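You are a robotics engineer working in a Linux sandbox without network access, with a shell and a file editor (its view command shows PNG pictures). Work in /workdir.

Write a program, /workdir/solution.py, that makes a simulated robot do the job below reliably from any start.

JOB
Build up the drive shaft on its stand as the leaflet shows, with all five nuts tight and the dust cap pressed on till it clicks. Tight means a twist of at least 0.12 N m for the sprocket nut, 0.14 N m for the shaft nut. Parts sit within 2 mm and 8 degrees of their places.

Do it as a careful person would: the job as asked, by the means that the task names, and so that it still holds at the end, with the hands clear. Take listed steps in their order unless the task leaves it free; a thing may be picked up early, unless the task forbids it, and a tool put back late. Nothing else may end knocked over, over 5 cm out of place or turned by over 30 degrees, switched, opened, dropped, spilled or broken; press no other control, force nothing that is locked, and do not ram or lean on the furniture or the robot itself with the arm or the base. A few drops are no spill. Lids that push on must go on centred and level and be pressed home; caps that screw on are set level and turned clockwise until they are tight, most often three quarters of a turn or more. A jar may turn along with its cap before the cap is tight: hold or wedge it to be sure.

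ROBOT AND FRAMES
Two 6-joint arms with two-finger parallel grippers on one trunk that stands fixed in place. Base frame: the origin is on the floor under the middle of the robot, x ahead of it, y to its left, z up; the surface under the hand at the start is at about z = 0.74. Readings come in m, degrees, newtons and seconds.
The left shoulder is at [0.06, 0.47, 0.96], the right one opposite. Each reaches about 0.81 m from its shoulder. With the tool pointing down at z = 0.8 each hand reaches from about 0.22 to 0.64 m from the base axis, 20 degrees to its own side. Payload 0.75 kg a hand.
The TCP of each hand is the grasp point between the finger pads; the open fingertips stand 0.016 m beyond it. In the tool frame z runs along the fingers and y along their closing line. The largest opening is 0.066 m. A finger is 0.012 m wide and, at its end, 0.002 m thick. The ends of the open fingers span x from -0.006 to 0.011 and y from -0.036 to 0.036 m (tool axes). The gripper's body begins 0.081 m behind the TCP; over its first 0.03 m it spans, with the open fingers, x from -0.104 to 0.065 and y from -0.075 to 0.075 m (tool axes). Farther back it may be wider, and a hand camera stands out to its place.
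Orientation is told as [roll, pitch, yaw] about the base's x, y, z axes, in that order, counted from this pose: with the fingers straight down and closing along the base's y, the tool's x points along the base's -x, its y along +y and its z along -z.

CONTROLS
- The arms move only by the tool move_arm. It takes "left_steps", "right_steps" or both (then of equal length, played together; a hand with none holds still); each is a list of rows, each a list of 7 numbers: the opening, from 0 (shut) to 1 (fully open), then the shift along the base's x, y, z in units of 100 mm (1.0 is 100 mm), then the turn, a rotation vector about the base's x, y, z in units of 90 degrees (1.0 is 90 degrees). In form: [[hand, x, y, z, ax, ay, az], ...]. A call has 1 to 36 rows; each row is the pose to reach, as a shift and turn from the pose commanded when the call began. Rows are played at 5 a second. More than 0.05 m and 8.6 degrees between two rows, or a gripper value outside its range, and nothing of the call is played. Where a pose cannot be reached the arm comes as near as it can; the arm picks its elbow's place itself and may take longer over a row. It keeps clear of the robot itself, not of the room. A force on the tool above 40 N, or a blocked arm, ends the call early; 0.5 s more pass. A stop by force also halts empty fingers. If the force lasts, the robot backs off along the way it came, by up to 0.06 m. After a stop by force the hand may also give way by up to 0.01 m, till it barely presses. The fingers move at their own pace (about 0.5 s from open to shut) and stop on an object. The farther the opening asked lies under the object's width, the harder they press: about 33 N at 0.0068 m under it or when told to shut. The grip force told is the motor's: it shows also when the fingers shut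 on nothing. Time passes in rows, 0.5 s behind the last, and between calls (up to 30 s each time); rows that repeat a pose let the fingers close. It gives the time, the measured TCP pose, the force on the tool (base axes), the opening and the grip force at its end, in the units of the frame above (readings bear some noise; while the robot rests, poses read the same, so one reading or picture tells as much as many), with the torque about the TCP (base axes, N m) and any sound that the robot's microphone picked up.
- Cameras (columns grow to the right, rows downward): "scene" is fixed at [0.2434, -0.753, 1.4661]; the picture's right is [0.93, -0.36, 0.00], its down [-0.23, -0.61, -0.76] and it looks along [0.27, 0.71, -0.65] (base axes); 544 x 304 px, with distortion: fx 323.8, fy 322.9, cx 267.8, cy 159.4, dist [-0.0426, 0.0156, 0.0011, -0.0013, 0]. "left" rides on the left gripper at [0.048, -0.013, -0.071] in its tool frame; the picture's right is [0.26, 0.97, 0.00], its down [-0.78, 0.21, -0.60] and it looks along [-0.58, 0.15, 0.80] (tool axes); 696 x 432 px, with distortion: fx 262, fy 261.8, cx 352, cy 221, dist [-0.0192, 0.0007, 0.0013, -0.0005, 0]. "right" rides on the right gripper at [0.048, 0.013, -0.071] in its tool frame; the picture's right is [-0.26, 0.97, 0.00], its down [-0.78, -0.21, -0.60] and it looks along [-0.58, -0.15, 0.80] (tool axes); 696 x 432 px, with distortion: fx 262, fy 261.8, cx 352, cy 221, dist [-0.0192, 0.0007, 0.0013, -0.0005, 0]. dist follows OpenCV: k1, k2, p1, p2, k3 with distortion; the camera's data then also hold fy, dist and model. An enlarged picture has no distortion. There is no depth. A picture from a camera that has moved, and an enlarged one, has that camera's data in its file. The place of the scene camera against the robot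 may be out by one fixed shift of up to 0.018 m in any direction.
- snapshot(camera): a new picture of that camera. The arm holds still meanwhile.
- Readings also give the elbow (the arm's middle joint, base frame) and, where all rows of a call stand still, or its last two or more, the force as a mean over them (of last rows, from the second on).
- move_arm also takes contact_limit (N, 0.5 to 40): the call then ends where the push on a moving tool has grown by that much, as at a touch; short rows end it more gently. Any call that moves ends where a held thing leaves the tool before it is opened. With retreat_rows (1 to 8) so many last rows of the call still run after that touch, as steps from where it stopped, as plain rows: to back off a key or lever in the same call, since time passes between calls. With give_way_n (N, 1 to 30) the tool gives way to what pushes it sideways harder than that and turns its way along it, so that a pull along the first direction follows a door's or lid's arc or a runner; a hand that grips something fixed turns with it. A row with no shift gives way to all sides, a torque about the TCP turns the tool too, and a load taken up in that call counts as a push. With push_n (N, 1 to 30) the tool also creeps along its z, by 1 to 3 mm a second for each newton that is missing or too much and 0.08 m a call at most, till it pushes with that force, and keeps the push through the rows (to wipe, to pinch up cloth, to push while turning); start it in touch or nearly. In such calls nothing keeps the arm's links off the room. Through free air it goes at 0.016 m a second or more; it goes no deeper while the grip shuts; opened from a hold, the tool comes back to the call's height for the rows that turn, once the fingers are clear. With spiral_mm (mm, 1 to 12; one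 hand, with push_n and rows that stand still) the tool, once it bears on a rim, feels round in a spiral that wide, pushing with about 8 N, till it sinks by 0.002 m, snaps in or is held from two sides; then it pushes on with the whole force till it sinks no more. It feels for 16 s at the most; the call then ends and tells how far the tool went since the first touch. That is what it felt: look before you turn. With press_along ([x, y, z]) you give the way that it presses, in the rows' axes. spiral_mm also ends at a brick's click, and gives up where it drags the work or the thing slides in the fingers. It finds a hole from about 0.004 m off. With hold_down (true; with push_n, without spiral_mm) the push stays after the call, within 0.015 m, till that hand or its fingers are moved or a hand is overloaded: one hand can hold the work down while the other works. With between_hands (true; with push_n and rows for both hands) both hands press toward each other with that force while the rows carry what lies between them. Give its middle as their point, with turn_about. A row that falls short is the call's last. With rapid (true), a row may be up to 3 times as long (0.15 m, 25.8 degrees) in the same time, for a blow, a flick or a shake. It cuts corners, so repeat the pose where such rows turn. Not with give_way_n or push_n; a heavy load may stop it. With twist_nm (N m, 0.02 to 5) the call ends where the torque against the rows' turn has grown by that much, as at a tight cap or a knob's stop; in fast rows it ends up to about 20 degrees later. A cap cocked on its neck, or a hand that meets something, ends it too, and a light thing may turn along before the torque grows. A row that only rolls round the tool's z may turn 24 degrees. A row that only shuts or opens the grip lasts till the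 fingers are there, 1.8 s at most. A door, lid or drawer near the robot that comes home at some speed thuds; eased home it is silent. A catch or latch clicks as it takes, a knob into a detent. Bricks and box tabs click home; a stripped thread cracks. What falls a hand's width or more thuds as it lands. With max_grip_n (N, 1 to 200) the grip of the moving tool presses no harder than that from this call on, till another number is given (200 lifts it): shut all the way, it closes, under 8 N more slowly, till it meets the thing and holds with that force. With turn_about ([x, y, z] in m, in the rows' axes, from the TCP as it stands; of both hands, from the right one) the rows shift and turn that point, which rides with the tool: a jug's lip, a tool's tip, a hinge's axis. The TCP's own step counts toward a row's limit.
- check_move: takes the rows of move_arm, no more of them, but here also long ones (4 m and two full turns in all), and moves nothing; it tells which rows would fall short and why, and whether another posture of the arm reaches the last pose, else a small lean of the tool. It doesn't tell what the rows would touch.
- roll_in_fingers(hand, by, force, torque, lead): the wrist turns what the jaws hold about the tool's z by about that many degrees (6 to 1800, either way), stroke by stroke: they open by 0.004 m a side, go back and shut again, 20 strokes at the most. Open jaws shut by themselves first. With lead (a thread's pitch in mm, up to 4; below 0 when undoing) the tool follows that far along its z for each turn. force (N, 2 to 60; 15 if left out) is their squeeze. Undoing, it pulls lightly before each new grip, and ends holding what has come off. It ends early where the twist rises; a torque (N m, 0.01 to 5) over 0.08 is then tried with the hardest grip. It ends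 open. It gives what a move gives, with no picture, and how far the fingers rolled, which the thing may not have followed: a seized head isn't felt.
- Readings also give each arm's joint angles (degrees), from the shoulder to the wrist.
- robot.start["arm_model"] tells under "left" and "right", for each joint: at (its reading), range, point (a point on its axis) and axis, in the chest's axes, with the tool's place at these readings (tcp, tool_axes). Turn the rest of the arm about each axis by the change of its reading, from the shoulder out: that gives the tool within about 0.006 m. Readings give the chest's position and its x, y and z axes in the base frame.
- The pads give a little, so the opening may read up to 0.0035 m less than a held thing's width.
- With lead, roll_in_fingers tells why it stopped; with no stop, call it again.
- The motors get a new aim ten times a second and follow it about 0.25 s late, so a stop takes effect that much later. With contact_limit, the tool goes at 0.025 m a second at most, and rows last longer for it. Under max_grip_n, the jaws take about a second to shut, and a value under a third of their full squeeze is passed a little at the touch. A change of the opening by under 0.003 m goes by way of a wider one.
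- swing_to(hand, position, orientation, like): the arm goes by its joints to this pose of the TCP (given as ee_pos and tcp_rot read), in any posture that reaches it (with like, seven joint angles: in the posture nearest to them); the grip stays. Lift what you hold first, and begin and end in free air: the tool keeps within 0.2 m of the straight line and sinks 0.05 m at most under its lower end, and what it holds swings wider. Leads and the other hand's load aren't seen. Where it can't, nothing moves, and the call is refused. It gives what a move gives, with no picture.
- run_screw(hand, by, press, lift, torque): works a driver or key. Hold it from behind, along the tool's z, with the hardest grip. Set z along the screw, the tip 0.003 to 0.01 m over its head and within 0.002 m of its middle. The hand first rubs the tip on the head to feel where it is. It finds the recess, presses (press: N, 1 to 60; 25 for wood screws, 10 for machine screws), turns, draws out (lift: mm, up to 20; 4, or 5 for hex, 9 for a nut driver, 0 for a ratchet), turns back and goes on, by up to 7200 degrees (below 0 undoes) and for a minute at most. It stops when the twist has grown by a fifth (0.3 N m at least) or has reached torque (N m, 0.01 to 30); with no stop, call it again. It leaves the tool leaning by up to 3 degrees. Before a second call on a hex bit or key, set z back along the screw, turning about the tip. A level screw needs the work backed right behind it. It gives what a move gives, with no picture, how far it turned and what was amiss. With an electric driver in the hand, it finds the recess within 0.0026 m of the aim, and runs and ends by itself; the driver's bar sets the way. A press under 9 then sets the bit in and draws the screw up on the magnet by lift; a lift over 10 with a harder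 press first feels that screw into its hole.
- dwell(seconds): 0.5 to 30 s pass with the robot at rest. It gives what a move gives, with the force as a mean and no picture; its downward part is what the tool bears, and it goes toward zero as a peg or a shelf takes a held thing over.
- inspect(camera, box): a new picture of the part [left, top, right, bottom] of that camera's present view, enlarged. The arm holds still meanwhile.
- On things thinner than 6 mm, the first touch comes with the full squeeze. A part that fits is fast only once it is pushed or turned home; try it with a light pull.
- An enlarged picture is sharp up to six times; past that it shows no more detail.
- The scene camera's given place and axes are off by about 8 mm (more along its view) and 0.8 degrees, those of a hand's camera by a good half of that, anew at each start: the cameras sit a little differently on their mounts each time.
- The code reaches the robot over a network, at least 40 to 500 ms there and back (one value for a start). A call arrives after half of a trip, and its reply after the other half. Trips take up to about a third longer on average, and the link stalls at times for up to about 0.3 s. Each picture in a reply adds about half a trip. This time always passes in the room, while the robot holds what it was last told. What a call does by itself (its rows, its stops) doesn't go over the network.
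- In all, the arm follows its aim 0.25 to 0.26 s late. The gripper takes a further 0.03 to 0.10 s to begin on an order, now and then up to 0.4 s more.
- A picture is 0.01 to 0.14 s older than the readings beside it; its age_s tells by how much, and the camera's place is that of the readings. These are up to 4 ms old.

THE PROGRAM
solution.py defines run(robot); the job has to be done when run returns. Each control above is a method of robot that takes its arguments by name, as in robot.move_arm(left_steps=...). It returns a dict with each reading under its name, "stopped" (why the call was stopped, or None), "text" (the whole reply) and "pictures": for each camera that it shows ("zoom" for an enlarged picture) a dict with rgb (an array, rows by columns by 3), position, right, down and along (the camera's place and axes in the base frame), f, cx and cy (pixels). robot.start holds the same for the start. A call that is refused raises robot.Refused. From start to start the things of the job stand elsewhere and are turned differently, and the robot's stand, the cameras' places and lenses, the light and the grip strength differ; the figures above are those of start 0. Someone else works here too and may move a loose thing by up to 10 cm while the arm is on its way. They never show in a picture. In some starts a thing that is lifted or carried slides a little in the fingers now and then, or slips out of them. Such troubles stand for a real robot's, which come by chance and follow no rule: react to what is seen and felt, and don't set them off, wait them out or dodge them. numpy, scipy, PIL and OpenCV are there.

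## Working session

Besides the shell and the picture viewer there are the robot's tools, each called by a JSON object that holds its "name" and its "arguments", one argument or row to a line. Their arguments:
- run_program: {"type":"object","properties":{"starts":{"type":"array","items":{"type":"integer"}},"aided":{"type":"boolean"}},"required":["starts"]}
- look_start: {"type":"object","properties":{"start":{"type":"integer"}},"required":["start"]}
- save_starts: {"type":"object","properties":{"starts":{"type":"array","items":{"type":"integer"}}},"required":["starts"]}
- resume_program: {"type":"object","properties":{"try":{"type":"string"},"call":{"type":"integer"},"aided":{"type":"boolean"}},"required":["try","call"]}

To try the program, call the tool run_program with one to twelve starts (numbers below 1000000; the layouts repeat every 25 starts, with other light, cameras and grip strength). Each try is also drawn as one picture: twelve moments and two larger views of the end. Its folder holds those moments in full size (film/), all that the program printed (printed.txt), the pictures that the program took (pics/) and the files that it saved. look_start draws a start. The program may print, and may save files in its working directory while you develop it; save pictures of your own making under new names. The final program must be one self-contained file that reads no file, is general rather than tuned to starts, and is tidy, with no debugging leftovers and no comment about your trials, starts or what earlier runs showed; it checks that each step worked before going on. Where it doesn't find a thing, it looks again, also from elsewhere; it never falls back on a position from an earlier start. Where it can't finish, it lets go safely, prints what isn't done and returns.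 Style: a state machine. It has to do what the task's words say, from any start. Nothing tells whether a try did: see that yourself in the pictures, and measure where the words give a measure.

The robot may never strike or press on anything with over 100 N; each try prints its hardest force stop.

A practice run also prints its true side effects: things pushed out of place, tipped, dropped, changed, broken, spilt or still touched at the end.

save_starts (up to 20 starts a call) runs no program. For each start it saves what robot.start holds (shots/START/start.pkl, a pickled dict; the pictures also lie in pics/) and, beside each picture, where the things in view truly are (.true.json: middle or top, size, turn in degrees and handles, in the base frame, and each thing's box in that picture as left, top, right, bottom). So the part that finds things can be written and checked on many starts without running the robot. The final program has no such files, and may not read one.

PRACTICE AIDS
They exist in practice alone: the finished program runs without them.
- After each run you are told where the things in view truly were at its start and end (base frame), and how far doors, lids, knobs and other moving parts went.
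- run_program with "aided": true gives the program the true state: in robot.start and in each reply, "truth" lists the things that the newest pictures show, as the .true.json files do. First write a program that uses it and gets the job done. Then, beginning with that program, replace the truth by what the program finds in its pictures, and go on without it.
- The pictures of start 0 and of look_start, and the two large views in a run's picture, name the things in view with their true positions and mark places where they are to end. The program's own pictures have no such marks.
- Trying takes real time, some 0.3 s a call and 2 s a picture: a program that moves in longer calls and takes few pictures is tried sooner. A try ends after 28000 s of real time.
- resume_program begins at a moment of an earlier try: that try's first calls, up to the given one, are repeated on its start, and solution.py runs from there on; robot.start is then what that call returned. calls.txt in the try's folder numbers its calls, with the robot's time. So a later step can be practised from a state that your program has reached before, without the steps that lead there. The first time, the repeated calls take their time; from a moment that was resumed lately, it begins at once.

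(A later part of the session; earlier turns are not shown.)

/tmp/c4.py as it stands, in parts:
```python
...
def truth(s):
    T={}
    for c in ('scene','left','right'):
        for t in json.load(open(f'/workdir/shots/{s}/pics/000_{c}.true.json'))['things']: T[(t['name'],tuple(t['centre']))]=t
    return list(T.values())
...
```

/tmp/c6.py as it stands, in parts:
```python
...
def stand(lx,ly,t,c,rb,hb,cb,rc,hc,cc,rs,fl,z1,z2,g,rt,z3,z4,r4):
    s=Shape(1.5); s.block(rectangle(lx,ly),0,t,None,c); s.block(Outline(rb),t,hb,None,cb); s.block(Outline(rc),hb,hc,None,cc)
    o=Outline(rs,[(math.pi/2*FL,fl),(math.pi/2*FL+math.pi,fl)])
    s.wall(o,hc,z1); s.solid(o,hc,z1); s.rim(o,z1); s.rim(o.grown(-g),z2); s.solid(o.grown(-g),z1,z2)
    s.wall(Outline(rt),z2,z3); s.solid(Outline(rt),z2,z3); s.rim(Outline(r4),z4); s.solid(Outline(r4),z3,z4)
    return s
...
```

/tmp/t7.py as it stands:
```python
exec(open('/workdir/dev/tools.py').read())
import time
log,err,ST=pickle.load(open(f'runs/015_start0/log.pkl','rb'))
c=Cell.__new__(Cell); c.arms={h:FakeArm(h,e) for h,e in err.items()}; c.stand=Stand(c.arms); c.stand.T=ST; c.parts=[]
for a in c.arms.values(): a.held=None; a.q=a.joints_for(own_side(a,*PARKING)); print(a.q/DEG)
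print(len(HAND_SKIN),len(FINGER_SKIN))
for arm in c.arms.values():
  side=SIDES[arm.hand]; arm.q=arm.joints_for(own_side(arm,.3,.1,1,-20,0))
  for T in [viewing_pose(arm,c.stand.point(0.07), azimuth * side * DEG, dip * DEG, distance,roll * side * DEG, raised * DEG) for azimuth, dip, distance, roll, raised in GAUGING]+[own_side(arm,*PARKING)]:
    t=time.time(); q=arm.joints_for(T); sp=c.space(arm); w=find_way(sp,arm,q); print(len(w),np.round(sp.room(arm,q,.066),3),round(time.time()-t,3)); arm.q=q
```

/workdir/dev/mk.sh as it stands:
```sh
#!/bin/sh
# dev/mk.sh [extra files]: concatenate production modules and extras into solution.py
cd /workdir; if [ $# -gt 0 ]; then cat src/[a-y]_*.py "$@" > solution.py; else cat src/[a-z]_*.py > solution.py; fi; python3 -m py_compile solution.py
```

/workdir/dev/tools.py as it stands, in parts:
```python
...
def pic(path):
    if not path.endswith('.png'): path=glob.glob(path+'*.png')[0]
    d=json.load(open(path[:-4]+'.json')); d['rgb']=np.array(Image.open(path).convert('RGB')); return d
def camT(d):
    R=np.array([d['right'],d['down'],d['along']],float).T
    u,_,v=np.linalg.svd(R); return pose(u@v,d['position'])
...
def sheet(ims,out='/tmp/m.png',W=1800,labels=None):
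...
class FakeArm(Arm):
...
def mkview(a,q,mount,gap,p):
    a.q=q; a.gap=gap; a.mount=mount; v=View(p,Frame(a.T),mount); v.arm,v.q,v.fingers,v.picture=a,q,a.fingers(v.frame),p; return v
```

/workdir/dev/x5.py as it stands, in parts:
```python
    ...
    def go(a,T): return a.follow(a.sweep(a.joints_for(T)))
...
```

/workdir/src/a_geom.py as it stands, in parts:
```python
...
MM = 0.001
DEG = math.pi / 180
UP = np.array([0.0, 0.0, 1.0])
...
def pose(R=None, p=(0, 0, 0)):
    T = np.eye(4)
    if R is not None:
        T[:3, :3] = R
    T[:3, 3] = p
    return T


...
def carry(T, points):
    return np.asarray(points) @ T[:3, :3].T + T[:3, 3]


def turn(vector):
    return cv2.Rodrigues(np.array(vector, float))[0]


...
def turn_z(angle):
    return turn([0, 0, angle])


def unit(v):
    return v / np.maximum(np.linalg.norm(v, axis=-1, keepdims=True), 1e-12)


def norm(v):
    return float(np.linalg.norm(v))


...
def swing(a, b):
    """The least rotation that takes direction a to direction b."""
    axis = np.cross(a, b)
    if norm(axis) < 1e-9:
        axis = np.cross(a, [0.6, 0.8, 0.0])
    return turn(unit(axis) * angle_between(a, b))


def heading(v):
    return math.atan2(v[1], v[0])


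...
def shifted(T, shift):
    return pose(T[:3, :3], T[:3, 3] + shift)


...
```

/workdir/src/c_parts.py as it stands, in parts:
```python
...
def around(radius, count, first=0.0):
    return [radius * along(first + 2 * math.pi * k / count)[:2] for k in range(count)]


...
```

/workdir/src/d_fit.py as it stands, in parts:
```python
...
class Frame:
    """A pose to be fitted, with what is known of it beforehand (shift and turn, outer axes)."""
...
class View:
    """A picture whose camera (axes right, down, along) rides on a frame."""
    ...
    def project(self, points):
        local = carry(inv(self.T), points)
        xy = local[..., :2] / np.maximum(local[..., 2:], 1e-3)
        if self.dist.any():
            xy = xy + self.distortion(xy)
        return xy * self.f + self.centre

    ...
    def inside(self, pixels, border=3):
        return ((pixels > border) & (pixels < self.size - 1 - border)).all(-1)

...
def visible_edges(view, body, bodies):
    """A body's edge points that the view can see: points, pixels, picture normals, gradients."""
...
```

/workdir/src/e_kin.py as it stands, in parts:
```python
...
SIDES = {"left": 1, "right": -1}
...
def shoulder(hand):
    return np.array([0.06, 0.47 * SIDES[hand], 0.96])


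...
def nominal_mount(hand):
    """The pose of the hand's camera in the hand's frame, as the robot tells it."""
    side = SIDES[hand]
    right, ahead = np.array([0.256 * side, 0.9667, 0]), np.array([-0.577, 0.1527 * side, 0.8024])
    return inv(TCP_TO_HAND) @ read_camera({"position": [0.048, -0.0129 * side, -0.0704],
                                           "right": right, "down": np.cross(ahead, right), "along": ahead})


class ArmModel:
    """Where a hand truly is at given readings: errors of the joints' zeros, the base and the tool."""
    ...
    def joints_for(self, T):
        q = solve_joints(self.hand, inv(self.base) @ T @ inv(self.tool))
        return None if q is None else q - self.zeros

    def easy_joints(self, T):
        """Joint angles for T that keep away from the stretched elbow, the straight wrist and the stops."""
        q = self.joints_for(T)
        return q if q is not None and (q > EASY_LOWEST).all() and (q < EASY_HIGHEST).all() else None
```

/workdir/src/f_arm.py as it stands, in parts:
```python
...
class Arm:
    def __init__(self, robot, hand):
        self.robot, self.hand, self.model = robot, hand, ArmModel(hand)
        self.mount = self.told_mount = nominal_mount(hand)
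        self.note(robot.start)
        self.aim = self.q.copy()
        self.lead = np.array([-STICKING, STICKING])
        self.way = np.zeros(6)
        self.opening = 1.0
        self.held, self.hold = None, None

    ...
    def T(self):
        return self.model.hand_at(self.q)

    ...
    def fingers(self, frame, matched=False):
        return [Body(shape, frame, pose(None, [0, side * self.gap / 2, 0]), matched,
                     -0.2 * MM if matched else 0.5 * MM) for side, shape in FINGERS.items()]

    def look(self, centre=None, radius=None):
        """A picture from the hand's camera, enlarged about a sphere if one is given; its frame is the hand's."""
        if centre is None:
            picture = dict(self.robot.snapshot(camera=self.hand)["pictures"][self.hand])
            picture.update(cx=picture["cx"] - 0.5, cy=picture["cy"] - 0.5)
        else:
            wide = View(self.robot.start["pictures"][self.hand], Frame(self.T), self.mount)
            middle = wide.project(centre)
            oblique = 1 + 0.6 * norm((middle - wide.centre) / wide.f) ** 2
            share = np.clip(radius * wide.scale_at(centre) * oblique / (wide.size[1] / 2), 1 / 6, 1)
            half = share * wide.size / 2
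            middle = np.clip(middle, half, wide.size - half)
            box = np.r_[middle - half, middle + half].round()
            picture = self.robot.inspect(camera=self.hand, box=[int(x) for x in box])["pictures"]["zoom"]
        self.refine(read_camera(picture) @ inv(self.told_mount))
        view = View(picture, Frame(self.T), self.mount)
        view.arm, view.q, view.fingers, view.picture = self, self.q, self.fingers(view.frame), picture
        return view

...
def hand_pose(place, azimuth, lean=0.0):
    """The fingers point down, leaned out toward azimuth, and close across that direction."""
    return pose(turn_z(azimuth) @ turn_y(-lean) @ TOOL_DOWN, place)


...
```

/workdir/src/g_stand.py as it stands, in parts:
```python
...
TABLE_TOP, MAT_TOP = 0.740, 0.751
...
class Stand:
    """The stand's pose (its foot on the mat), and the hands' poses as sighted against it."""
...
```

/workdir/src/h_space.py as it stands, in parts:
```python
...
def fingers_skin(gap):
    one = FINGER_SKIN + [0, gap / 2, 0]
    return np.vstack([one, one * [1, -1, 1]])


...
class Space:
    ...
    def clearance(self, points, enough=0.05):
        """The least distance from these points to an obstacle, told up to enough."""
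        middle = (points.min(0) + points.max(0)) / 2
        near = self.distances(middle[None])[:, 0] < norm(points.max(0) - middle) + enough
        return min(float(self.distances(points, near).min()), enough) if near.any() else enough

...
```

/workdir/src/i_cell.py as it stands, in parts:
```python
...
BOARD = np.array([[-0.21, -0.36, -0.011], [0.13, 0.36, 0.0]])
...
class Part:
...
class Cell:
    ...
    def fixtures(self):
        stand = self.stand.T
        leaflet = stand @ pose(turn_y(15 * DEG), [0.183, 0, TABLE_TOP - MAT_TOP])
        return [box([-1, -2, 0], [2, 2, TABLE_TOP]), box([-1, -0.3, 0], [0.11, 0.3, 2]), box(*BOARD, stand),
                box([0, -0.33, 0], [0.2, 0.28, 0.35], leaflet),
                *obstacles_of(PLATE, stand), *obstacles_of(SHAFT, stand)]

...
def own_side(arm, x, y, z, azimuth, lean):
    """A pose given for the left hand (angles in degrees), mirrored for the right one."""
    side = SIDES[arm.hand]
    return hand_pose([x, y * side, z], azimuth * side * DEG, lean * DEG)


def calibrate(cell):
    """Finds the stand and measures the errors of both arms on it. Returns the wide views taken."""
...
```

```bash
cd /workdir && cat >> /tmp/t7.py <<'E'
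E
sed -i 's/print(len(w),/print(w and len(w),(q\/DEG).round(),/' /tmp/t7.py; python3 /tmp/t7.py
```

```text
[ 22.82  -23.868 111.918  -1.447  93.096  10.844]
[-24.043 -24.018 112.294   0.835  95.501 -17.7  ]
314 104
1 [-36.  29.  86. -19.  45.  37.] [0.05 0.05] 0.019
1 [ -9.  25. 106. -78.  59. 110.] [0.05 0.05] 0.015
1 [-37.  18.  87.  -5.  66. -48.] [0.05 0.05] 0.028
None [-70.   8. 110.  42.  42. -16.] [ 0.05 -0.01] 0.145
None [ -66.   31.   95.   64.   48. -117.] [0.05  0.004] 0.01
None [ 23. -24. 112.  -1.  93.  11.] [0.05 0.05] 0.074
2 [ 38.  32.  80.  16.  49. -39.] [0.05 0.05] 0.024
1 [  12.   25.  105.   79.   58. -115.] [0.05 0.05] 0.016
1 [39. 21. 82.  3. 71. 45.] [0.05 0.05] 0.029
None [ 71.  12. 103. -42.  47.   8.] [ 0.05  -0.019] 0.166
None [ 66.  35.  87. -61.  53. 106.] [0.05  0.006] 0.009
None [-24. -24. 112.   1.  96. -18.] [0.05 0.05] 0.082
```

View /workdir/runs/015_start0/film.png

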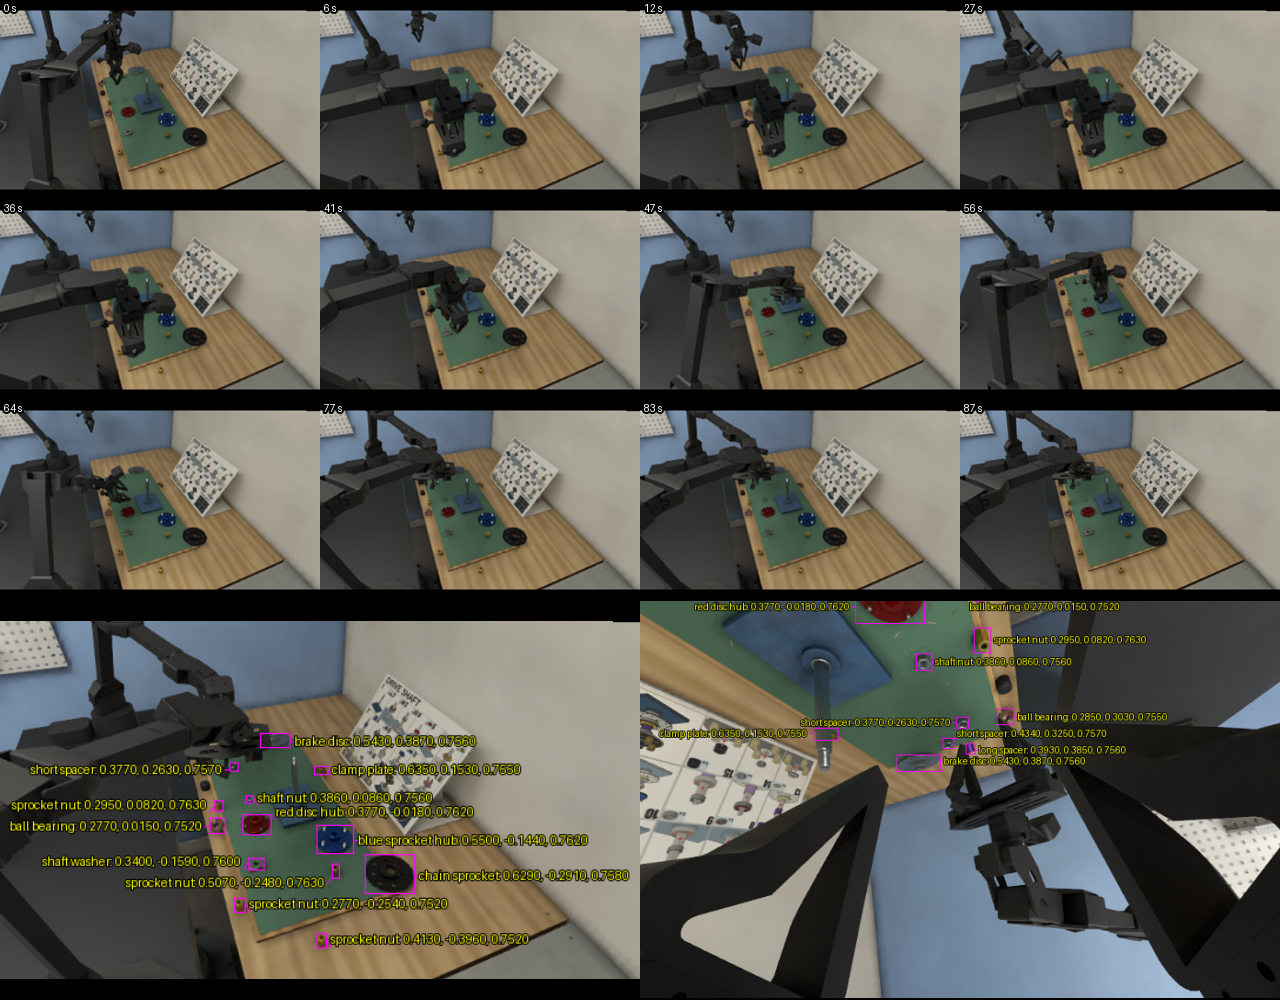

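```bash
cd /workdir && cat > /tmp/t8.py <<'E'
exec(open('/workdir/dev/tools.py').read())
log,err,ST=pickle.load(open('runs/015_start1/log.pkl','rb')); arms={h:FakeArm(h,e) for h,e in err.items()}; ims=[]
d=pic('runs/015_start1/pics/000_scene.png'); V=[(View(d,Frame(camT(d))),3)]
for k in (1,8,14):
    l=log[k]; V.append((mkview(arms[l[0]],*l[1:5]),1.15))
for v,sc in V:
    im=cv2.resize(np.clip((v.rgb/255.)**.5*255,0,255).astype(np.uint8),None,fx=sc,fy=sc,interpolation=cv2.INTER_CUBIC)
    for x,z,c in ((.15,.833,(255,0,0)),(.2,.833,(0,255,0)),(.25,.74,(255,255,0)),(.15,.74,(0,255,255))):
        P=np.array([[x,y,z] for y in np.arange(-.6,.61,.02)]); P=P[(P-v.T[:3,3])@v.T[:3,2]>.1]
        for p in v.project(P):
            if v.inside(p): cv2.circle(im,tuple((p*sc).round().astype(int)),2,c,-1)
    ims.append(im if sc<2 else im[:500,:800])
sheet(ims,W=1610)
E
python3 /tmp/t8.py
```

```text
(no output)
```

View /tmp/m.png

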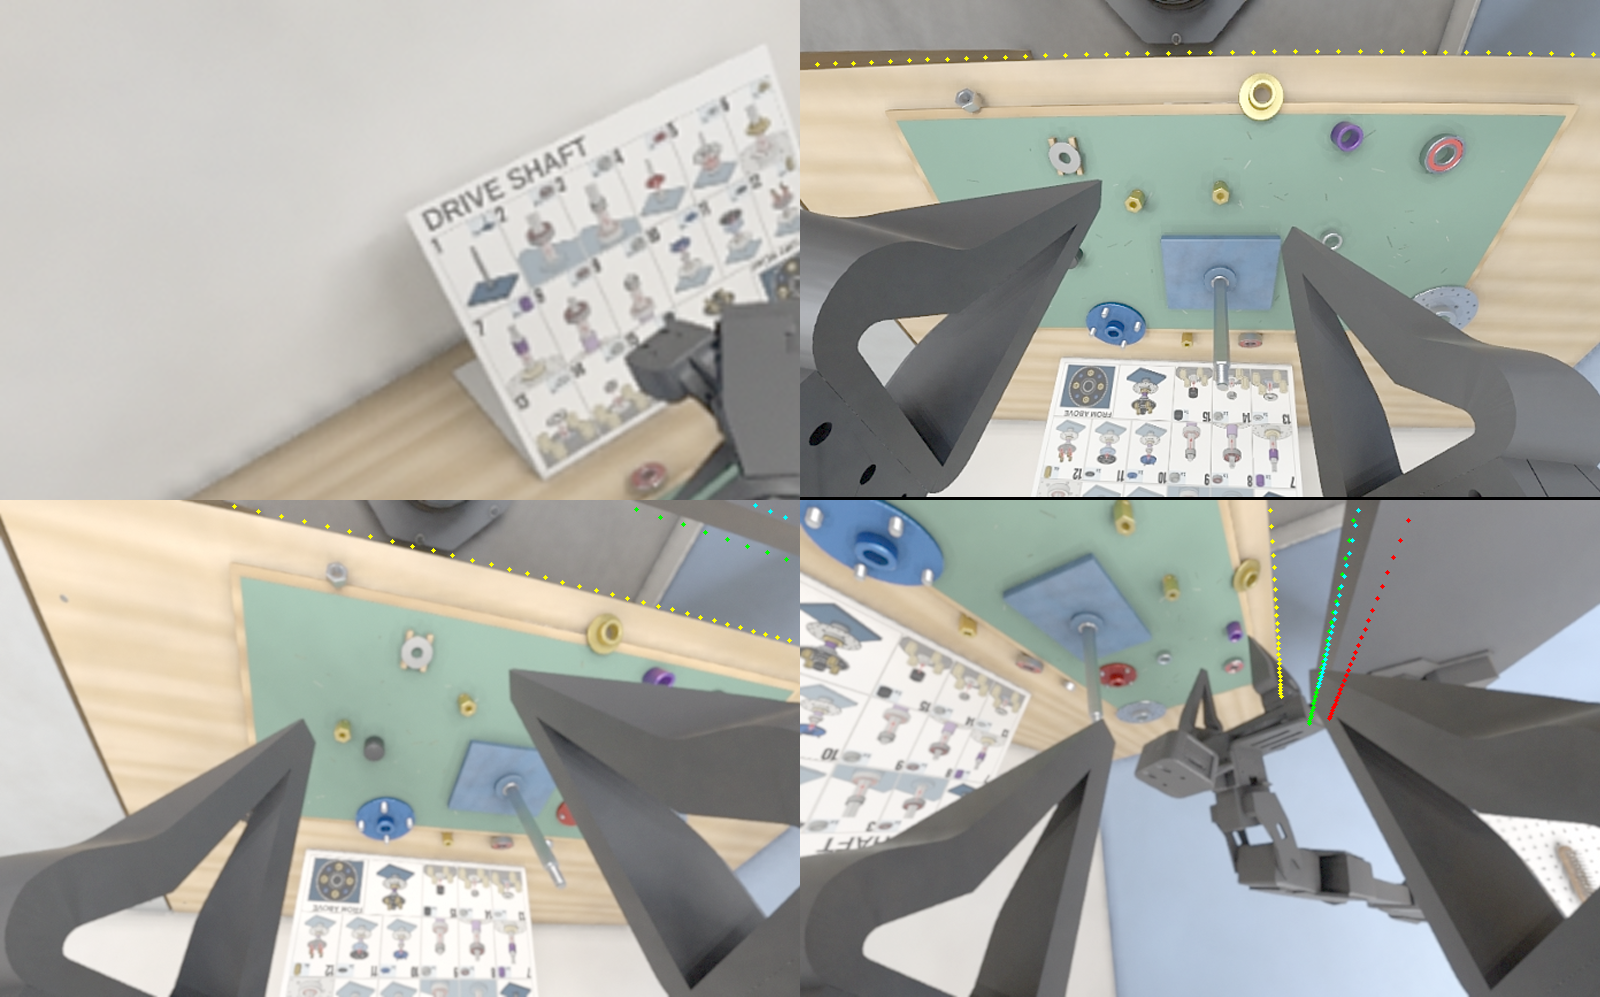

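```bash
cd /workdir && python3 - <<'E'
p='src/i_cell.py'; s=open(p).read()
s=s.replace('''        return [box([-1, -2, 0], [2, 2, TABLE_TOP]), box([-1, -0.3, 0], [0.11, 0.3, 2]), box(*BOARD, stand),
                box([0, -0.33, 0], [0.2, 0.28, 0.35], leaflet),
''','''        return [box([-1, -2, 0], [2, 2, TABLE_TOP]), box([-1, -1, 0], [0.19, 1, 0.84]), box(*BOARD, stand),
                box([0, -0.33, 0], [0.2, 0.28, 0.35], leaflet),
                *(rod(shoulder(hand) - 0.2 * UP, shoulder(hand), 0.09) for hand in SIDES),
''')
open(p,'w').write(s)
E
python3 /tmp/t7.py
```

```text
[ 22.82  -23.868 111.918  -1.447  93.096  10.844]
[-24.043 -24.018 112.294   0.835  95.501 -17.7  ]
314 104
1 [-36.  29.  86. -19.  45.  37.] [0.05 0.05] 0.018
1 [ -9.  25. 106. -78.  59. 110.] [0.05 0.05] 0.016
1 [-37.  18.  87.  -5.  66. -48.] [0.05 0.05] 0.028
1 [-70.   8. 110.  42.  42. -16.] [0.05 0.05] 0.016
1 [ -66.   31.   95.   64.   48. -117.] [0.05 0.05] 0.021
1 [ 23. -24. 112.  -1.  93.  11.] [0.05 0.05] 0.024
1 [ 38.  32.  80.  16.  49. -39.] [0.05 0.05] 0.016
1 [  12.   25.  105.   79.   58. -115.] [0.05 0.05] 0.016
1 [39. 21. 82.  3. 71. 45.] [0.05 0.05] 0.028
1 [ 71.  12. 103. -42.  47.   8.] [0.05 0.05] 0.015
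1 [ 66.  35.  87. -61.  53. 106.] [0.05 0.05] 0.02
1 [-24. -24. 112.   1.  96. -18.] [0.05 0.05] 0.023
```

```bash
cd /workdir && cat > src/j_plan.py <<'E'


# ----------------------------------------------------------------------------
# Choosing how to take a part and how to put it in its place
# ----------------------------------------------------------------------------

SHAFT_TIP = 171.5 * MM
APPROACH = 35 * MM
SPARE = 5.5 * MM
OVER = pose(turn([math.pi, 0, 0]))


def grip_pose(floor, azimuth, lean):
    """The hand's pose in a part's frame: the pads lie along the part's wall and end just above floor."""
    T = hand_pose([0, 0, 0], azimuth, lean) @ pose(None, [-2.2 * MM * math.sin(lean), 0, 0])
    return shifted(T, (floor + 1.8 * MM + 5 * MM * abs(math.sin(lean)) - T[2, 3]) * UP)


def drawn_back(T, by=APPROACH):
    """The hand raised within the plane between its fingers."""
    return shifted(T, by * unit(UP - T[:3, 1] * T[2, 1]))


def withdrawn(T, by=APPROACH):
    return shifted(T, by * unit(UP - 2 * T[:3, 2]))


def turned_over(kind, T):
    return T @ shifted(OVER, kind.height * UP)


def strain(q):
    """How awkward a posture is: a stretched elbow, a straight wrist or joints near their stops."""
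    return (max(0, 58 * DEG - q[2]) / (20 * DEG)) ** 2 + (max(0, 35 * DEG - q[4]) / (15 * DEG)) ** 2 \
        + (q[3] / (135 * DEG)) ** 4 + (q[5] / (155 * DEG)) ** 4


def strain_along(arm, poses):
    """The worst strain over poses that the arm passes in one go; None if it cannot."""
    joints = []
    for T in poses:
        joints.append(arm.model.easy_joints(T))
        if joints[-1] is None or np.abs(joints[-1] - joints[max(len(joints) - 2, 0)]).max() > 50 * DEG:
            return None
    return max(strain(q) for q in joints)


def crowding(space, arm, T, gaps):
    """A cost for how near the hand at T comes to things; None if it comes too near."""
    tips = space.clearance(carry(T, np.vstack([fingers_skin(gap) for gap in gaps])), 4 * MM)
    if tips < 1.2 * MM:
        return None
    rest = space.room(arm, arm.joints_for(T), gaps[0], enough=20 * MM)[1]
    return None if rest < 8 * MM else 0.6 * (1 - rest / (20 * MM)) + 0.3 * max(0, 1 - tips / (1.7 * MM))


class Take:
    """One way to take a part, which is thought to stand at T."""

    def __init__(self, arm, kind, T, azimuth, lean, lift, width, cost):
        self.arm, self.T, self.azimuth, self.lean, self.width, self.cost = arm, T, azimuth, lean, width, cost
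        self.grip = grip_pose(kind.floor + lift, azimuth, lean)
        self.firm = width == kind.width
        self.gaps = (width + 2 * SPARE, width + 6 * MM)


def takes(cell, part, arms=None):
    """The ways to take a part that the arms can reach, the easiest first."""
    kind, found = part.kind, []
    lying = abs(part.T[2, 2]) < 0.4
    ends = [part.T, turned_over(kind, part.T)]
    ends = [T for T in ends[:1 + kind.reversible] if T[2, 2] > -0.4] or ends[:1]
    turns = [(a, kind.width) for a in range(30, 390, 60 if kind.faces else 10)]
    if kind.faces and lying:
        turns += [(a, kind.width / math.cos(30 * DEG)) for a in range(0, 360, 60)]
    leans = range(-90, 91, 5) if lying else range(-50, 51, 5)
    for T, (azimuth, width), lean in itertools.product(ends, turns, leans):
        grip = T @ grip_pose(kind.floor, azimuth * DEG, lean * DEG)
        if grip[2, 2] > -0.6 or abs(grip[2, 1]) > 0.6:
            continue
        for arm in arms or cell.arms.values():
            cost = strain_along(arm, [grip, drawn_back(grip)])
            if cost is not None:
                cost += 2 * grip[2, 1] ** 2 + (lean / 55) ** 4
                found += [Take(arm, kind, T, azimuth * DEG, lean * DEG, lift * MM, width, cost + 0.5 * lift)
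                          for lift in ((0, 2) if kind.height > 11 * MM else (0,))]
    return sorted(found, key=lambda take: take.cost)


def take_cost(space, take):
    T = take.T @ take.grip
    costs = []
    for hand in (T, drawn_back(T, 8 * MM), drawn_back(T, 20 * MM), drawn_back(T)):
        costs.append(crowding(space, take.arm, hand, take.gaps))
        if costs[-1] is None:
            return None
    return take.cost + max(costs)


class Seat:
    """Where a part belongs: its pose there, and the turn after which it fits again (None: any turn)."""

    def __init__(self, T, period, entry):
        self.T, self.period, self.entry = T, period and period * DEG, entry

    def options(self, azimuth):
        """The part's possible poses on the seat, for a hand that holds it at this azimuth."""
        if self.period:
            return [self.T @ pose(turn_z(spin)) for spin in np.arange(0, 2 * math.pi - 0.01, self.period)]
        return [pose(turn_z(facing * DEG - azimuth), self.T[:3, 3]) for facing in range(-100, 101, 10)]


class Fitting:
    """Finds the best way onto a seat for a grip, and remembers what it has tried."""

    def __init__(self, cell, part, seat):
        self.seat, self.known = seat, {}
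        self.space = cell.space(without=part)

    def best(self, arm, grip, width):
        """The cost, the part's pose on the seat and how far above the seat it has to be let go."""
        found = []
        for T in self.seat.options(heading(grip[:, 1]) - math.pi / 2):
            hand = T @ grip
            key = (arm.hand, *np.round(hand[:3, :3] * 60).ravel(), round(hand[2, 3] / MM))
            if key not in self.known:
                self.known[key] = self.judge(arm, hand, width)
            if self.known[key]:
                found.append((self.known[key][0], T, self.known[key][1]))
        return min(found, key=lambda option: option[0], default=None)

    def judge(self, arm, hand, width):
        rise = self.seat.entry - self.seat.T[2, 3] + 15 * MM
        cost = strain_along(arm, [shifted(hand, share * rise * UP) for share in (1, 0.67, 0.33, 0)] + [withdrawn(hand)])
        if cost is None:
            return None
        for short in np.array([0, 1.5, 3, 4.5, 8, 13, 20, 28]) * MM:
            near = crowding(self.space, arm, shifted(hand, short * UP), (width + 7 * MM, width))
            if near is not None and short < 0.4 * rise:
                return cost + near + short / (10 * MM), short
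        return None


def direct_plan(cell, part, fitting):
    """The best way to take a part from where it is straight to its seat: cost and take, or None."""
    space, options = cell.space(), []
    for take in takes(cell, part):
        onto = take.firm and abs(take.lean) < 52 * DEG and fitting.best(take.arm, take.grip, take.width)
        if onto:
            options.append((take.cost + onto[0], take))
    best = None
    for bound, take in sorted(options, key=lambda option: option[0])[:150]:
        if best and bound >= best[0]:
            break
        cost = take_cost(space, take)
        if cost is not None and (best is None or bound - take.cost + cost < best[0]):
            best = (bound - take.cost + cost, take)
    return best


def free_spots(cell, part):
    """Places on the mat with room for the part and the fingers, the handiest first."""
    things = [each for each in cell.parts if each is not part and not each.mounted]
    spots, radius = [], part.kind.radius
    for x, y in itertools.product(np.arange(-0.18, 0.06, 0.02), np.arange(-0.32, 0.33, 0.02)):
        spot = carry(cell.stand.T, [x, y, 0])
        room = min([max(abs(x) - 0.06, abs(y) - 0.075)]
                   + [norm((each.centre - spot)[:2]) - each.kind.radius for each in things]) - radius
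        if room > 0.02 and x - radius > BOARD[0, 0] + 0.005 and abs(y) + radius < BOARD[1, 1] - 0.005:
            reach = min(norm((spot - shoulder(hand))[:2]) for hand in SIDES)
            spots.append((abs(reach - 0.54) / 0.05 + max(0, 0.06 - room) / 0.02 + max(0, -0.13 - x) / 0.05, spot))
    chosen = []
    for _, spot in sorted(spots, key=lambda each: each[0]):
        if all(norm(spot - other) > 0.07 for other in chosen):
            chosen.append(spot)
    return chosen[:8]


def staging_poses(cell, part, take, upright):
    """Poses on the mat in which this take can leave the part: cost and pose, the easiest first."""
    space, found = cell.space(without=part), []
    R = np.eye(3) if upright else swing(take.T[:3, 2], unit(take.T[:3, 2] * [1, 1, 0])) @ take.T[:3, :3]
    rest = pose(R, -R @ (part.kind.height / 2 * UP) * [1, 1, 0] - (part.kind.skin @ R[2]).min() * UP)
    for rank, spot in enumerate(free_spots(cell, part)):
        for spin in range(0, 360, 15):
            T = pose(turn_z(spin * DEG), spot) @ rest
            hand = T @ take.grip
            cost = strain_along(take.arm, [hand, drawn_back(hand)]) if hand[2, 2] < -0.6 else None
            near = cost is not None and crowding(space, take.arm, hand, take.gaps)
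            if near is not None and near is not False:
                found.append((cost + near + 0.15 * rank, T))
    return sorted(found, key=lambda option: option[0])


def staged_plan(cell, part, fitting, depth=1):
    """A way to set the part down on the mat so that it can go on from there: cost, take and pose, or None."""
    space, was, usable = cell.space(), part.T, []
    for take in takes(cell, part):
        cost = take_cost(space, take) if len(usable) < 40 else None
        if cost is not None:
            usable.append((cost, take))
    usable.sort(key=lambda option: option[0])
    try:
        for upright in (True, False)[:1 + (depth > 0 and abs(was[2, 2]) < 0.4)]:
            tried, best = 0, None
            for cost, take in [option for option in usable if not upright or abs(option[1].lean) < 52 * DEG][:8]:
                part.T = was
                for more, T in staging_poses(cell, part, take, upright)[:12:3]:
                    part.T, tried = T, tried + 1
                    onward = direct_plan(cell, part, fitting) if upright else staged_plan(cell, part, fitting, 0)
                    if onward and (best is None or cost + more + onward[0] < best[0]):
                        best = (cost + more + onward[0], take, T)
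                    if best and (tried >= 4 or not upright):
                        return best
            if best:
                return best
    finally:
        part.T = was
    return None
E
cat > dev/truthparts.py <<'E'
KINDS={k.name:k for k in (BEARING,SHORT_SPACER,LONG_SPACER,DISC_HUB,DISC,CLAMP,SPROCKET_HUB,SPROCKET,SPROCKET_NUT,WASHER,SHAFT_NUT,CAP)}
def part_from_truth(t,true_stand,ST):
    k=KINDS[t['name']]; c=np.array(t['centre'])-true_stand; y=(t['yaw']+(90 if 'hub' in t['name'] or 'nut' in t['name'] else 0))*DEG; R=turn_z(y)
    if t['tilt']>3:
        out=np.array([-1.,0,0]) if c[0]<-.205 else np.array([1.,0,0]) if c[0]>.125 and abs(c[1])<.355 else np.array([0,np.sign(c[1]),0])
        R=turn(np.cross(UP,out)*t['tilt']*DEG)@R if t['tilt']<80 else turn(np.cross(UP,out)*math.pi/2)
    T=pose(R,c-R@(k.height/2*UP))
    if t['tilt']<=3: T[2,3]=.008 if k is WASHER else 0 if t['foot_top_z'][0]>.745 else -.011
    return Part(k,ST@T)
def parts_from_truth(things,ST):
    w=[t for t in things if 'washer' in t['name']][0]['centre']; s=np.array([w[0]+.16,w[1]+.17,.751])
    return [part_from_truth(t,s,ST) for t in things],s
STACK=[(BEARING,23,None),(SHORT_SPACER,35,None),(DISC_HUB,47,180),(DISC,54,90),(CLAMP,69,None),(LONG_SPACER,81,None),(BEARING,103,None),(SHORT_SPACER,115,None),(SPROCKET_HUB,127,180),(SPROCKET,134,90),(WASHER,150.4,None),(SHAFT_NUT,153.4,None),(CAP,152,None)]
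E
cat > /tmp/t9.py <<'E'
exec(open('/workdir/dev/tools.py').read()); exec(open('/workdir/dev/truthparts.py').read())
import time
def shot_truth(s):
    T={}
    for c in ('scene','left','right'):
        for t in json.load(open(f'/workdir/shots/{s}/pics/000_{c}.true.json'))['things']: T[(t['name'],tuple(t['centre']))]=t
    return list(T.values())
def fake_cell(s):
    c=Cell.__new__(Cell); c.arms={h:FakeArm(h) for h in SIDES}; c.stand=Stand(c.arms)
    _,st=parts_from_truth(shot_truth(s),np.eye(4)); c.stand.T=pose(None,st); c.parts,_=parts_from_truth(shot_truth(s),c.stand.T)
    for a in c.arms.values(): a.held=None; a.q=a.joints_for(own_side(a,*PARKING))
    return c
if __name__=='__main__':
 for s in map(int,sys.argv[1:]):
  c=fake_cell(s); print('start',s,c.stand.T[:3,3])
  steps=[(k,c.stand.T@pose(None,[0,0,z*MM]),per,SHAFT_TIP) for k,z,per in STACK]
  steps[10:10]=[(SPROCKET_NUT,c.stand.T@pose(None,np.r_[at,137]*MM),None,.149) for at in around(38,4)]
  for k,T,per,entry in steps:
    P=[p for p in c.parts if p.kind is k and not p.mounted]
    if not P: continue
    p=P[0]; t=time.time(); seat=Seat(T,per,MAT_TOP+entry); F=Fitting(c,p,seat); d=direct_plan(c,p,F); msg=''
    for n in range(2):
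      if d is None or d[0]>4:
        st=staged_plan(c,p,F)
        if st is None: msg+=' NO STAGING'; break
        if d and d[0]<st[0]+1: break
        msg+=f' staged({st[0]:.1f},{st[1].arm.hand},lean {st[1].lean/DEG:.0f},{st[2][:3,3].round(2)},up {st[2][2,2]:.0f}; direct {d and round(d[0],1)})'; p.T=st[2]; d=direct_plan(c,p,F)
    if d:
        tk=d[1]; o=F.best(tk.arm,tk.grip,tk.width); H=o[1]@tk.grip; p.T=o[1]
        msg+=f' cost {d[0]:.1f} {tk.arm.hand} lean {tk.lean/DEG:.0f} facing {(heading(H[:,1])-math.pi/2)/DEG:.0f} short {o[2]*1e3:.0f} q {(tk.arm.joints_for(H)/DEG).round()[2:]}'
    else: p.T=T; msg+=' FAIL'
    p.mounted=True; print(f'  {k.name[:14]:14s}{time.time()-t:4.1f}s'+msg)
E
cp /tmp/t9.py dev/t9.py; python3 /tmp/t9.py 0 7
```

```text
start 0 [0.5   0.011 0.751]
  ball bearing   2.8s cost 1.2 left lean -50 facing 90 short 0 q [ 69. -65.  45. -79.]
  short spacer   1.3s cost 1.1 left lean 35 facing -20 short 0 q [ 69.  32.  35. -54.]
  red disc hub   2.6s cost 0.6 left lean 35 facing -20 short 0 q [ 69.  30.  37. -52.]
  brake disc     2.6s cost 0.8 left lean 35 facing -70 short 0 q [ 70. -28.  36.  48.]
  clamp plate    0.2s cost 1.1 left lean 50 facing 0 short 0 q [ 67.  59.  50. -94.]
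  long spacer    1.0s cost 0.7 left lean 35 facing -30 short 0 q [ 71.  20.  35. -33.]
  ball bearing   0.6s cost 0.6 left lean -40 facing -270 short 0 q [  62.  -41.   53. -105.]
  short spacer   0.9s cost 0.5 left lean 30 facing -50 short 0 q [65. -3. 44.  6.]
  blue sprocket  0.4s cost 0.3 right lean 35 facing 50 short 0 q [64.  3. 40. -5.]
  chain sprocket 0.7s cost 0.3 right lean 35 facing 60 short 0 q [ 63.  13.  43. -22.]
  sprocket nut   0.4s cost 1.3 right lean 40 facing 60 short 0 q [ 57.  18.  42. -28.]
  sprocket nut   1.0s cost 0.2 left lean 20 facing -40 short 0 q [57.  2. 62. -5.]
  sprocket nut   0.5s cost 0.2 right lean 25 facing 50 short 0 q [58. -0. 56.  0.]
  sprocket nut   0.6s cost 0.5 right lean -35 facing -90 short 0 q [ 59.  32.  61. 114.]
  shaft washer   1.4s cost 0.6 left lean 35 facing -50 short 3 q [69. -4. 39.  7.]
  shaft nut      0.6s cost 0.4 left lean 30 facing -50 short 0 q [61. -3. 49.  6.]
start 7 [0.55  0.061 0.751]
  ball bearing   1.2s cost 1.1 left lean -50 facing -270 short 0 q [ 62. -61.  52. -80.]
  short spacer   1.3s cost 1.0 left lean 35 facing -10 short 0 q [ 67.  33.  39. -58.]
  red disc hub   1.4s cost 1.1 left lean 35 facing -60 short 0 q [ 70. -26.  34.  42.]
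  brake disc     1.8s cost 0.6 left lean 35 facing -60 short 0 q [ 70. -25.  34.  42.]
  clamp plate    1.4s cost 0.8 left lean 35 facing -20 short 0 q [ 70.  24.  35. -40.]
  long spacer    0.3s cost 1.0 left lean -50 facing 90 short 0 q [ 62. -57.  55. -87.]
  ball bearing   0.8s cost 0.2 left lean 30 facing -40 short 0 q [65. -0. 42.  0.]
  short spacer   0.9s cost 0.4 left lean 30 facing -40 short 0 q [64. -0. 44.  0.]
  blue sprocket  0.2s cost 1.7 right lean 45 facing 50 short 0 q [46.  4. 36. -6.]
  chain sprocket 0.4s cost 2.2 right lean 45 facing 50 short 0 q [45.  4. 37. -6.]
  sprocket nut   2.9s NO STAGING FAIL
  sprocket nut   0.6s cost 0.0 left lean 25 facing -40 short 0 q [63. -2. 54.  4.]
  sprocket nut   0.8s cost 0.1 left lean 30 facing -40 short 0 q [72.  2. 44. -4.]
  sprocket nut   0.3s cost 0.7 right lean 45 facing 40 short 0 q [59. -9. 32. 12.]
  shaft washer   0.9s cost 0.5 left lean 30 facing -40 short 3 q [61. -0. 49.  0.]
  shaft nut      0.4s cost 0.3 left lean 30 facing -40 short 0 q [60. -0. 50.  0.]
```

```bash
cd /workdir && python3 - <<'E'
p='src/f_arm.py'; s=open(p).read()
s=s.replace('''        self.mount = self.told_mount = nominal_mount(hand)
''','''        self.mount = self.told_mount = nominal_mount(hand)
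        self.first_picture = robot.start["pictures"][hand]
''').replace('View(self.robot.start["pictures"][self.hand], ','View(self.first_picture, ')
open(p,'w').write(s)
E
cat > dev/lab.py <<'E'


import pickle, time, os
np.set_printoptions(precision=2,suppress=True,linewidth=170)
U=np.array([1e3,1e3,1e3,57.3,57.3,57.3])
class Spy:
    def __init__(s,robot,n=0): s.r=robot; s.n=n; s.start=robot.start; s.Refused=robot.Refused; s.truth=robot.start.get('truth'); s.last=robot.start; s.sounds=[]
    def __getattr__(s,name):
        def call(**k):
            r=getattr(s.r,name)(**k); s.n+=1; s.last=r; s.truth=r.get('truth',s.truth)
            for key in r:
                if 'sound' in key and r[key]: print('   [%d] %s: %s'%(s.n,key,r[key]))
            if r.get('stopped'): print('   [%d] stopped: %s'%(s.n,r['stopped']))
            return r
        return call
ARM_KEYS='mount first_picture aim lead way opening q gap squeeze force torque hold'.split()
def save(cell,tag):
    d=dict(n=cell.robot.n,stand=cell.stand.T,true_stand=getattr(cell,'true_stand',None),parts=[(p.kind.name,p.T,p.mounted) for p in cell.parts],
           arms={h:({k:getattr(a,k) for k in ARM_KEYS},a.model.errors,a.held and cell.parts.index(a.held)) for h,a in cell.arms.items()},
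           sightings=[(a.hand,*r) for a,*r in cell.stand.sightings])
    pickle.dump(d,open(tag+'.pkl','wb')); print('saved',tag,'at call',cell.robot.n)
def restore(robot,path):
    d=pickle.load(open(path,'rb')); c=Cell.__new__(Cell); c.robot=robot and Spy(robot,d['n']); c.arms={}
    c.parts=[Part(KINDS[n],T) for n,T,m in d['parts']]
    for p,(n,T,m) in zip(c.parts,d['parts']): p.mounted=m
    for h,(keys,err,held) in d['arms'].items():
        a=c.arms[h]=Arm.__new__(Arm); a.__dict__.update(keys); a.robot=c.robot; a.hand=h; a.model=ArmModel(h,err); a.told_mount=nominal_mount(h); a.held=None if held is None else c.parts[held]
    c.stand=Stand(c.arms); c.stand.T=d['stand']; c.true_stand=d['true_stand']; c.stand.sightings=[(c.arms[h],*r) for h,*r in d['sightings']]
    return c
def draw(name,view,bodies):
    im=view.rgb.copy(); cols=[(255,0,255),(0,255,255),(255,255,0),(0,255,0)]
    for k,b in enumerate([b for b in bodies if b.matched]):
        for p in visible_edges(view,b,bodies)[1]: cv2.circle(im,tuple(int(round(x*16)) for x in p),14,cols[k%4],-1,cv2.LINE_AA,4)
    cv2.imwrite('o_%s.png'%name,im[...,::-1])
def true_of(cell,name):
    return [(((np.array(t['centre'])-cell.true_stand)*1e3).round().astype(int).tolist(),t['yaw'],t['tilt']) for t in (cell.robot.truth['things'] if isinstance(cell.robot.truth,dict) else cell.robot.truth) if t['name']==name]
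E
cat > dev/x6.py <<'E'
def run(robot):
    robot=Spy(robot); cell=Cell(robot); things=robot.truth; print(type(things),len(things))
    things=things['things'] if isinstance(things,dict) else things
    t=time.time(); calibrate(cell); print('calibrated',time.time()-t,cell.stand.T[:3,3])
    cell.parts,cell.true_stand=parts_from_truth(things,cell.stand.T); print([p.kind.name for p in cell.parts])
    save(cell,'cal')
E
dev/mk.sh dev/truthparts.py dev/lab.py dev/x6.py
```

```text
(no output)
```

{"name": "run_program", "arguments": {
  "starts": [1],
  "aided": true
}}

```text
start 1: the program ran to its end; ended at 74 s after 34 calls; force stops 0; side effects: none; picture: runs/016_start1/film.png
truly, at the start (base frame, m): ball bearing middle [0.644, 0.163, 0.752], turned 20.0 degrees; short spacer middle [0.638, 0.247, 0.752], turned -53.0 degrees; red disc hub middle [0.545, 0.261, 0.762], turned -66.0 degrees; brake disc middle [0.584, 0.44, 0.758], turned 42.0 degrees; clamp plate middle [0.282, 0.149, 0.754], turned -166.0 degrees; long spacer middle [0.319, 0.237, 0.762], turned 161.0 degrees; ball bearing middle [0.338, 0.345, 0.757], turned -149.0 degrees; short spacer middle [0.446, 0.25, 0.757], turned 123.0 degrees; blue sprocket hub middle [0.607, -0.052, 0.762], turned 102.0 degrees; chain sprocket middle [0.591, -0.239, 0.758], turned 54.0 degrees; shaft washer middle [0.34, -0.059, 0.76], turned -99.0 degrees; sprocket nut middle [0.641, 0.06, 0.752], turned 99.0 degrees; sprocket nut middle [0.379, 0.11, 0.763], turned -96.0 degrees; sprocket nut middle [0.447, -0.129, 0.763], turned -73.0 degrees; sprocket nut middle [0.389, 0.012, 0.763], turned 102.0 degrees; shaft nut middle [0.283, -0.149, 0.751], turned 35.0 degrees
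truly, at the end (base frame, m): ball bearing middle [0.644, 0.163, 0.752], turned 20.0 degrees; short spacer middle [0.638, 0.247, 0.752], turned -53.0 degrees; red disc hub middle [0.545, 0.261, 0.762], turned -66.0 degrees; brake disc middle [0.584, 0.44, 0.758], turned 42.0 degrees; clamp plate middle [0.282, 0.149, 0.754], turned -166.0 degrees; long spacer middle [0.319, 0.237, 0.762], turned 161.0 degrees; ball bearing middle [0.338, 0.345, 0.757], turned -149.0 degrees; short spacer middle [0.446, 0.25, 0.757], turned 123.0 degrees; blue sprocket hub middle [0.607, -0.052, 0.762], turned 102.0 degrees; chain sprocket middle [0.591, -0.239, 0.758], turned 54.0 degrees; shaft washer middle [0.34, -0.059, 0.76], turned -99.0 degrees; sprocket nut middle [0.641, 0.06, 0.752], turned 99.0 degrees; sprocket nut middle [0.379, 0.11, 0.763], turned -96.0 degrees; sprocket nut middle [0.447, -0.129, 0.763], turned -73.0 degrees; sprocket nut middle [0.389, 0.012, 0.763], turned 102.0 degrees; shaft nut middle [0.283, -0.149, 0.751], turned 35.0 degrees
<class 'list'> 16
calibrated 80.13071060180664 [0.5  0.11 0.75]
['ball bearing', 'short spacer', 'red disc hub', 'brake disc', 'clamp plate', 'long spacer', 'ball bearing', 'short spacer', 'blue sprocket hub', 'chain sprocket', 'shaft washer', 'sprocket nut', 'sprocket nut', 'sprocket nut', 'sprocket nut', 'shaft nut']
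saved cal at call 34
```

```bash
cd /workdir; tail -5 runs/016_start1/calls.txt | cut -c1-200
```

```text
30 63.3 s move_arm
31 63.5 s inspect
32 67.2 s move_arm
33 67.4 s inspect
34 74.3 s move_arm
```

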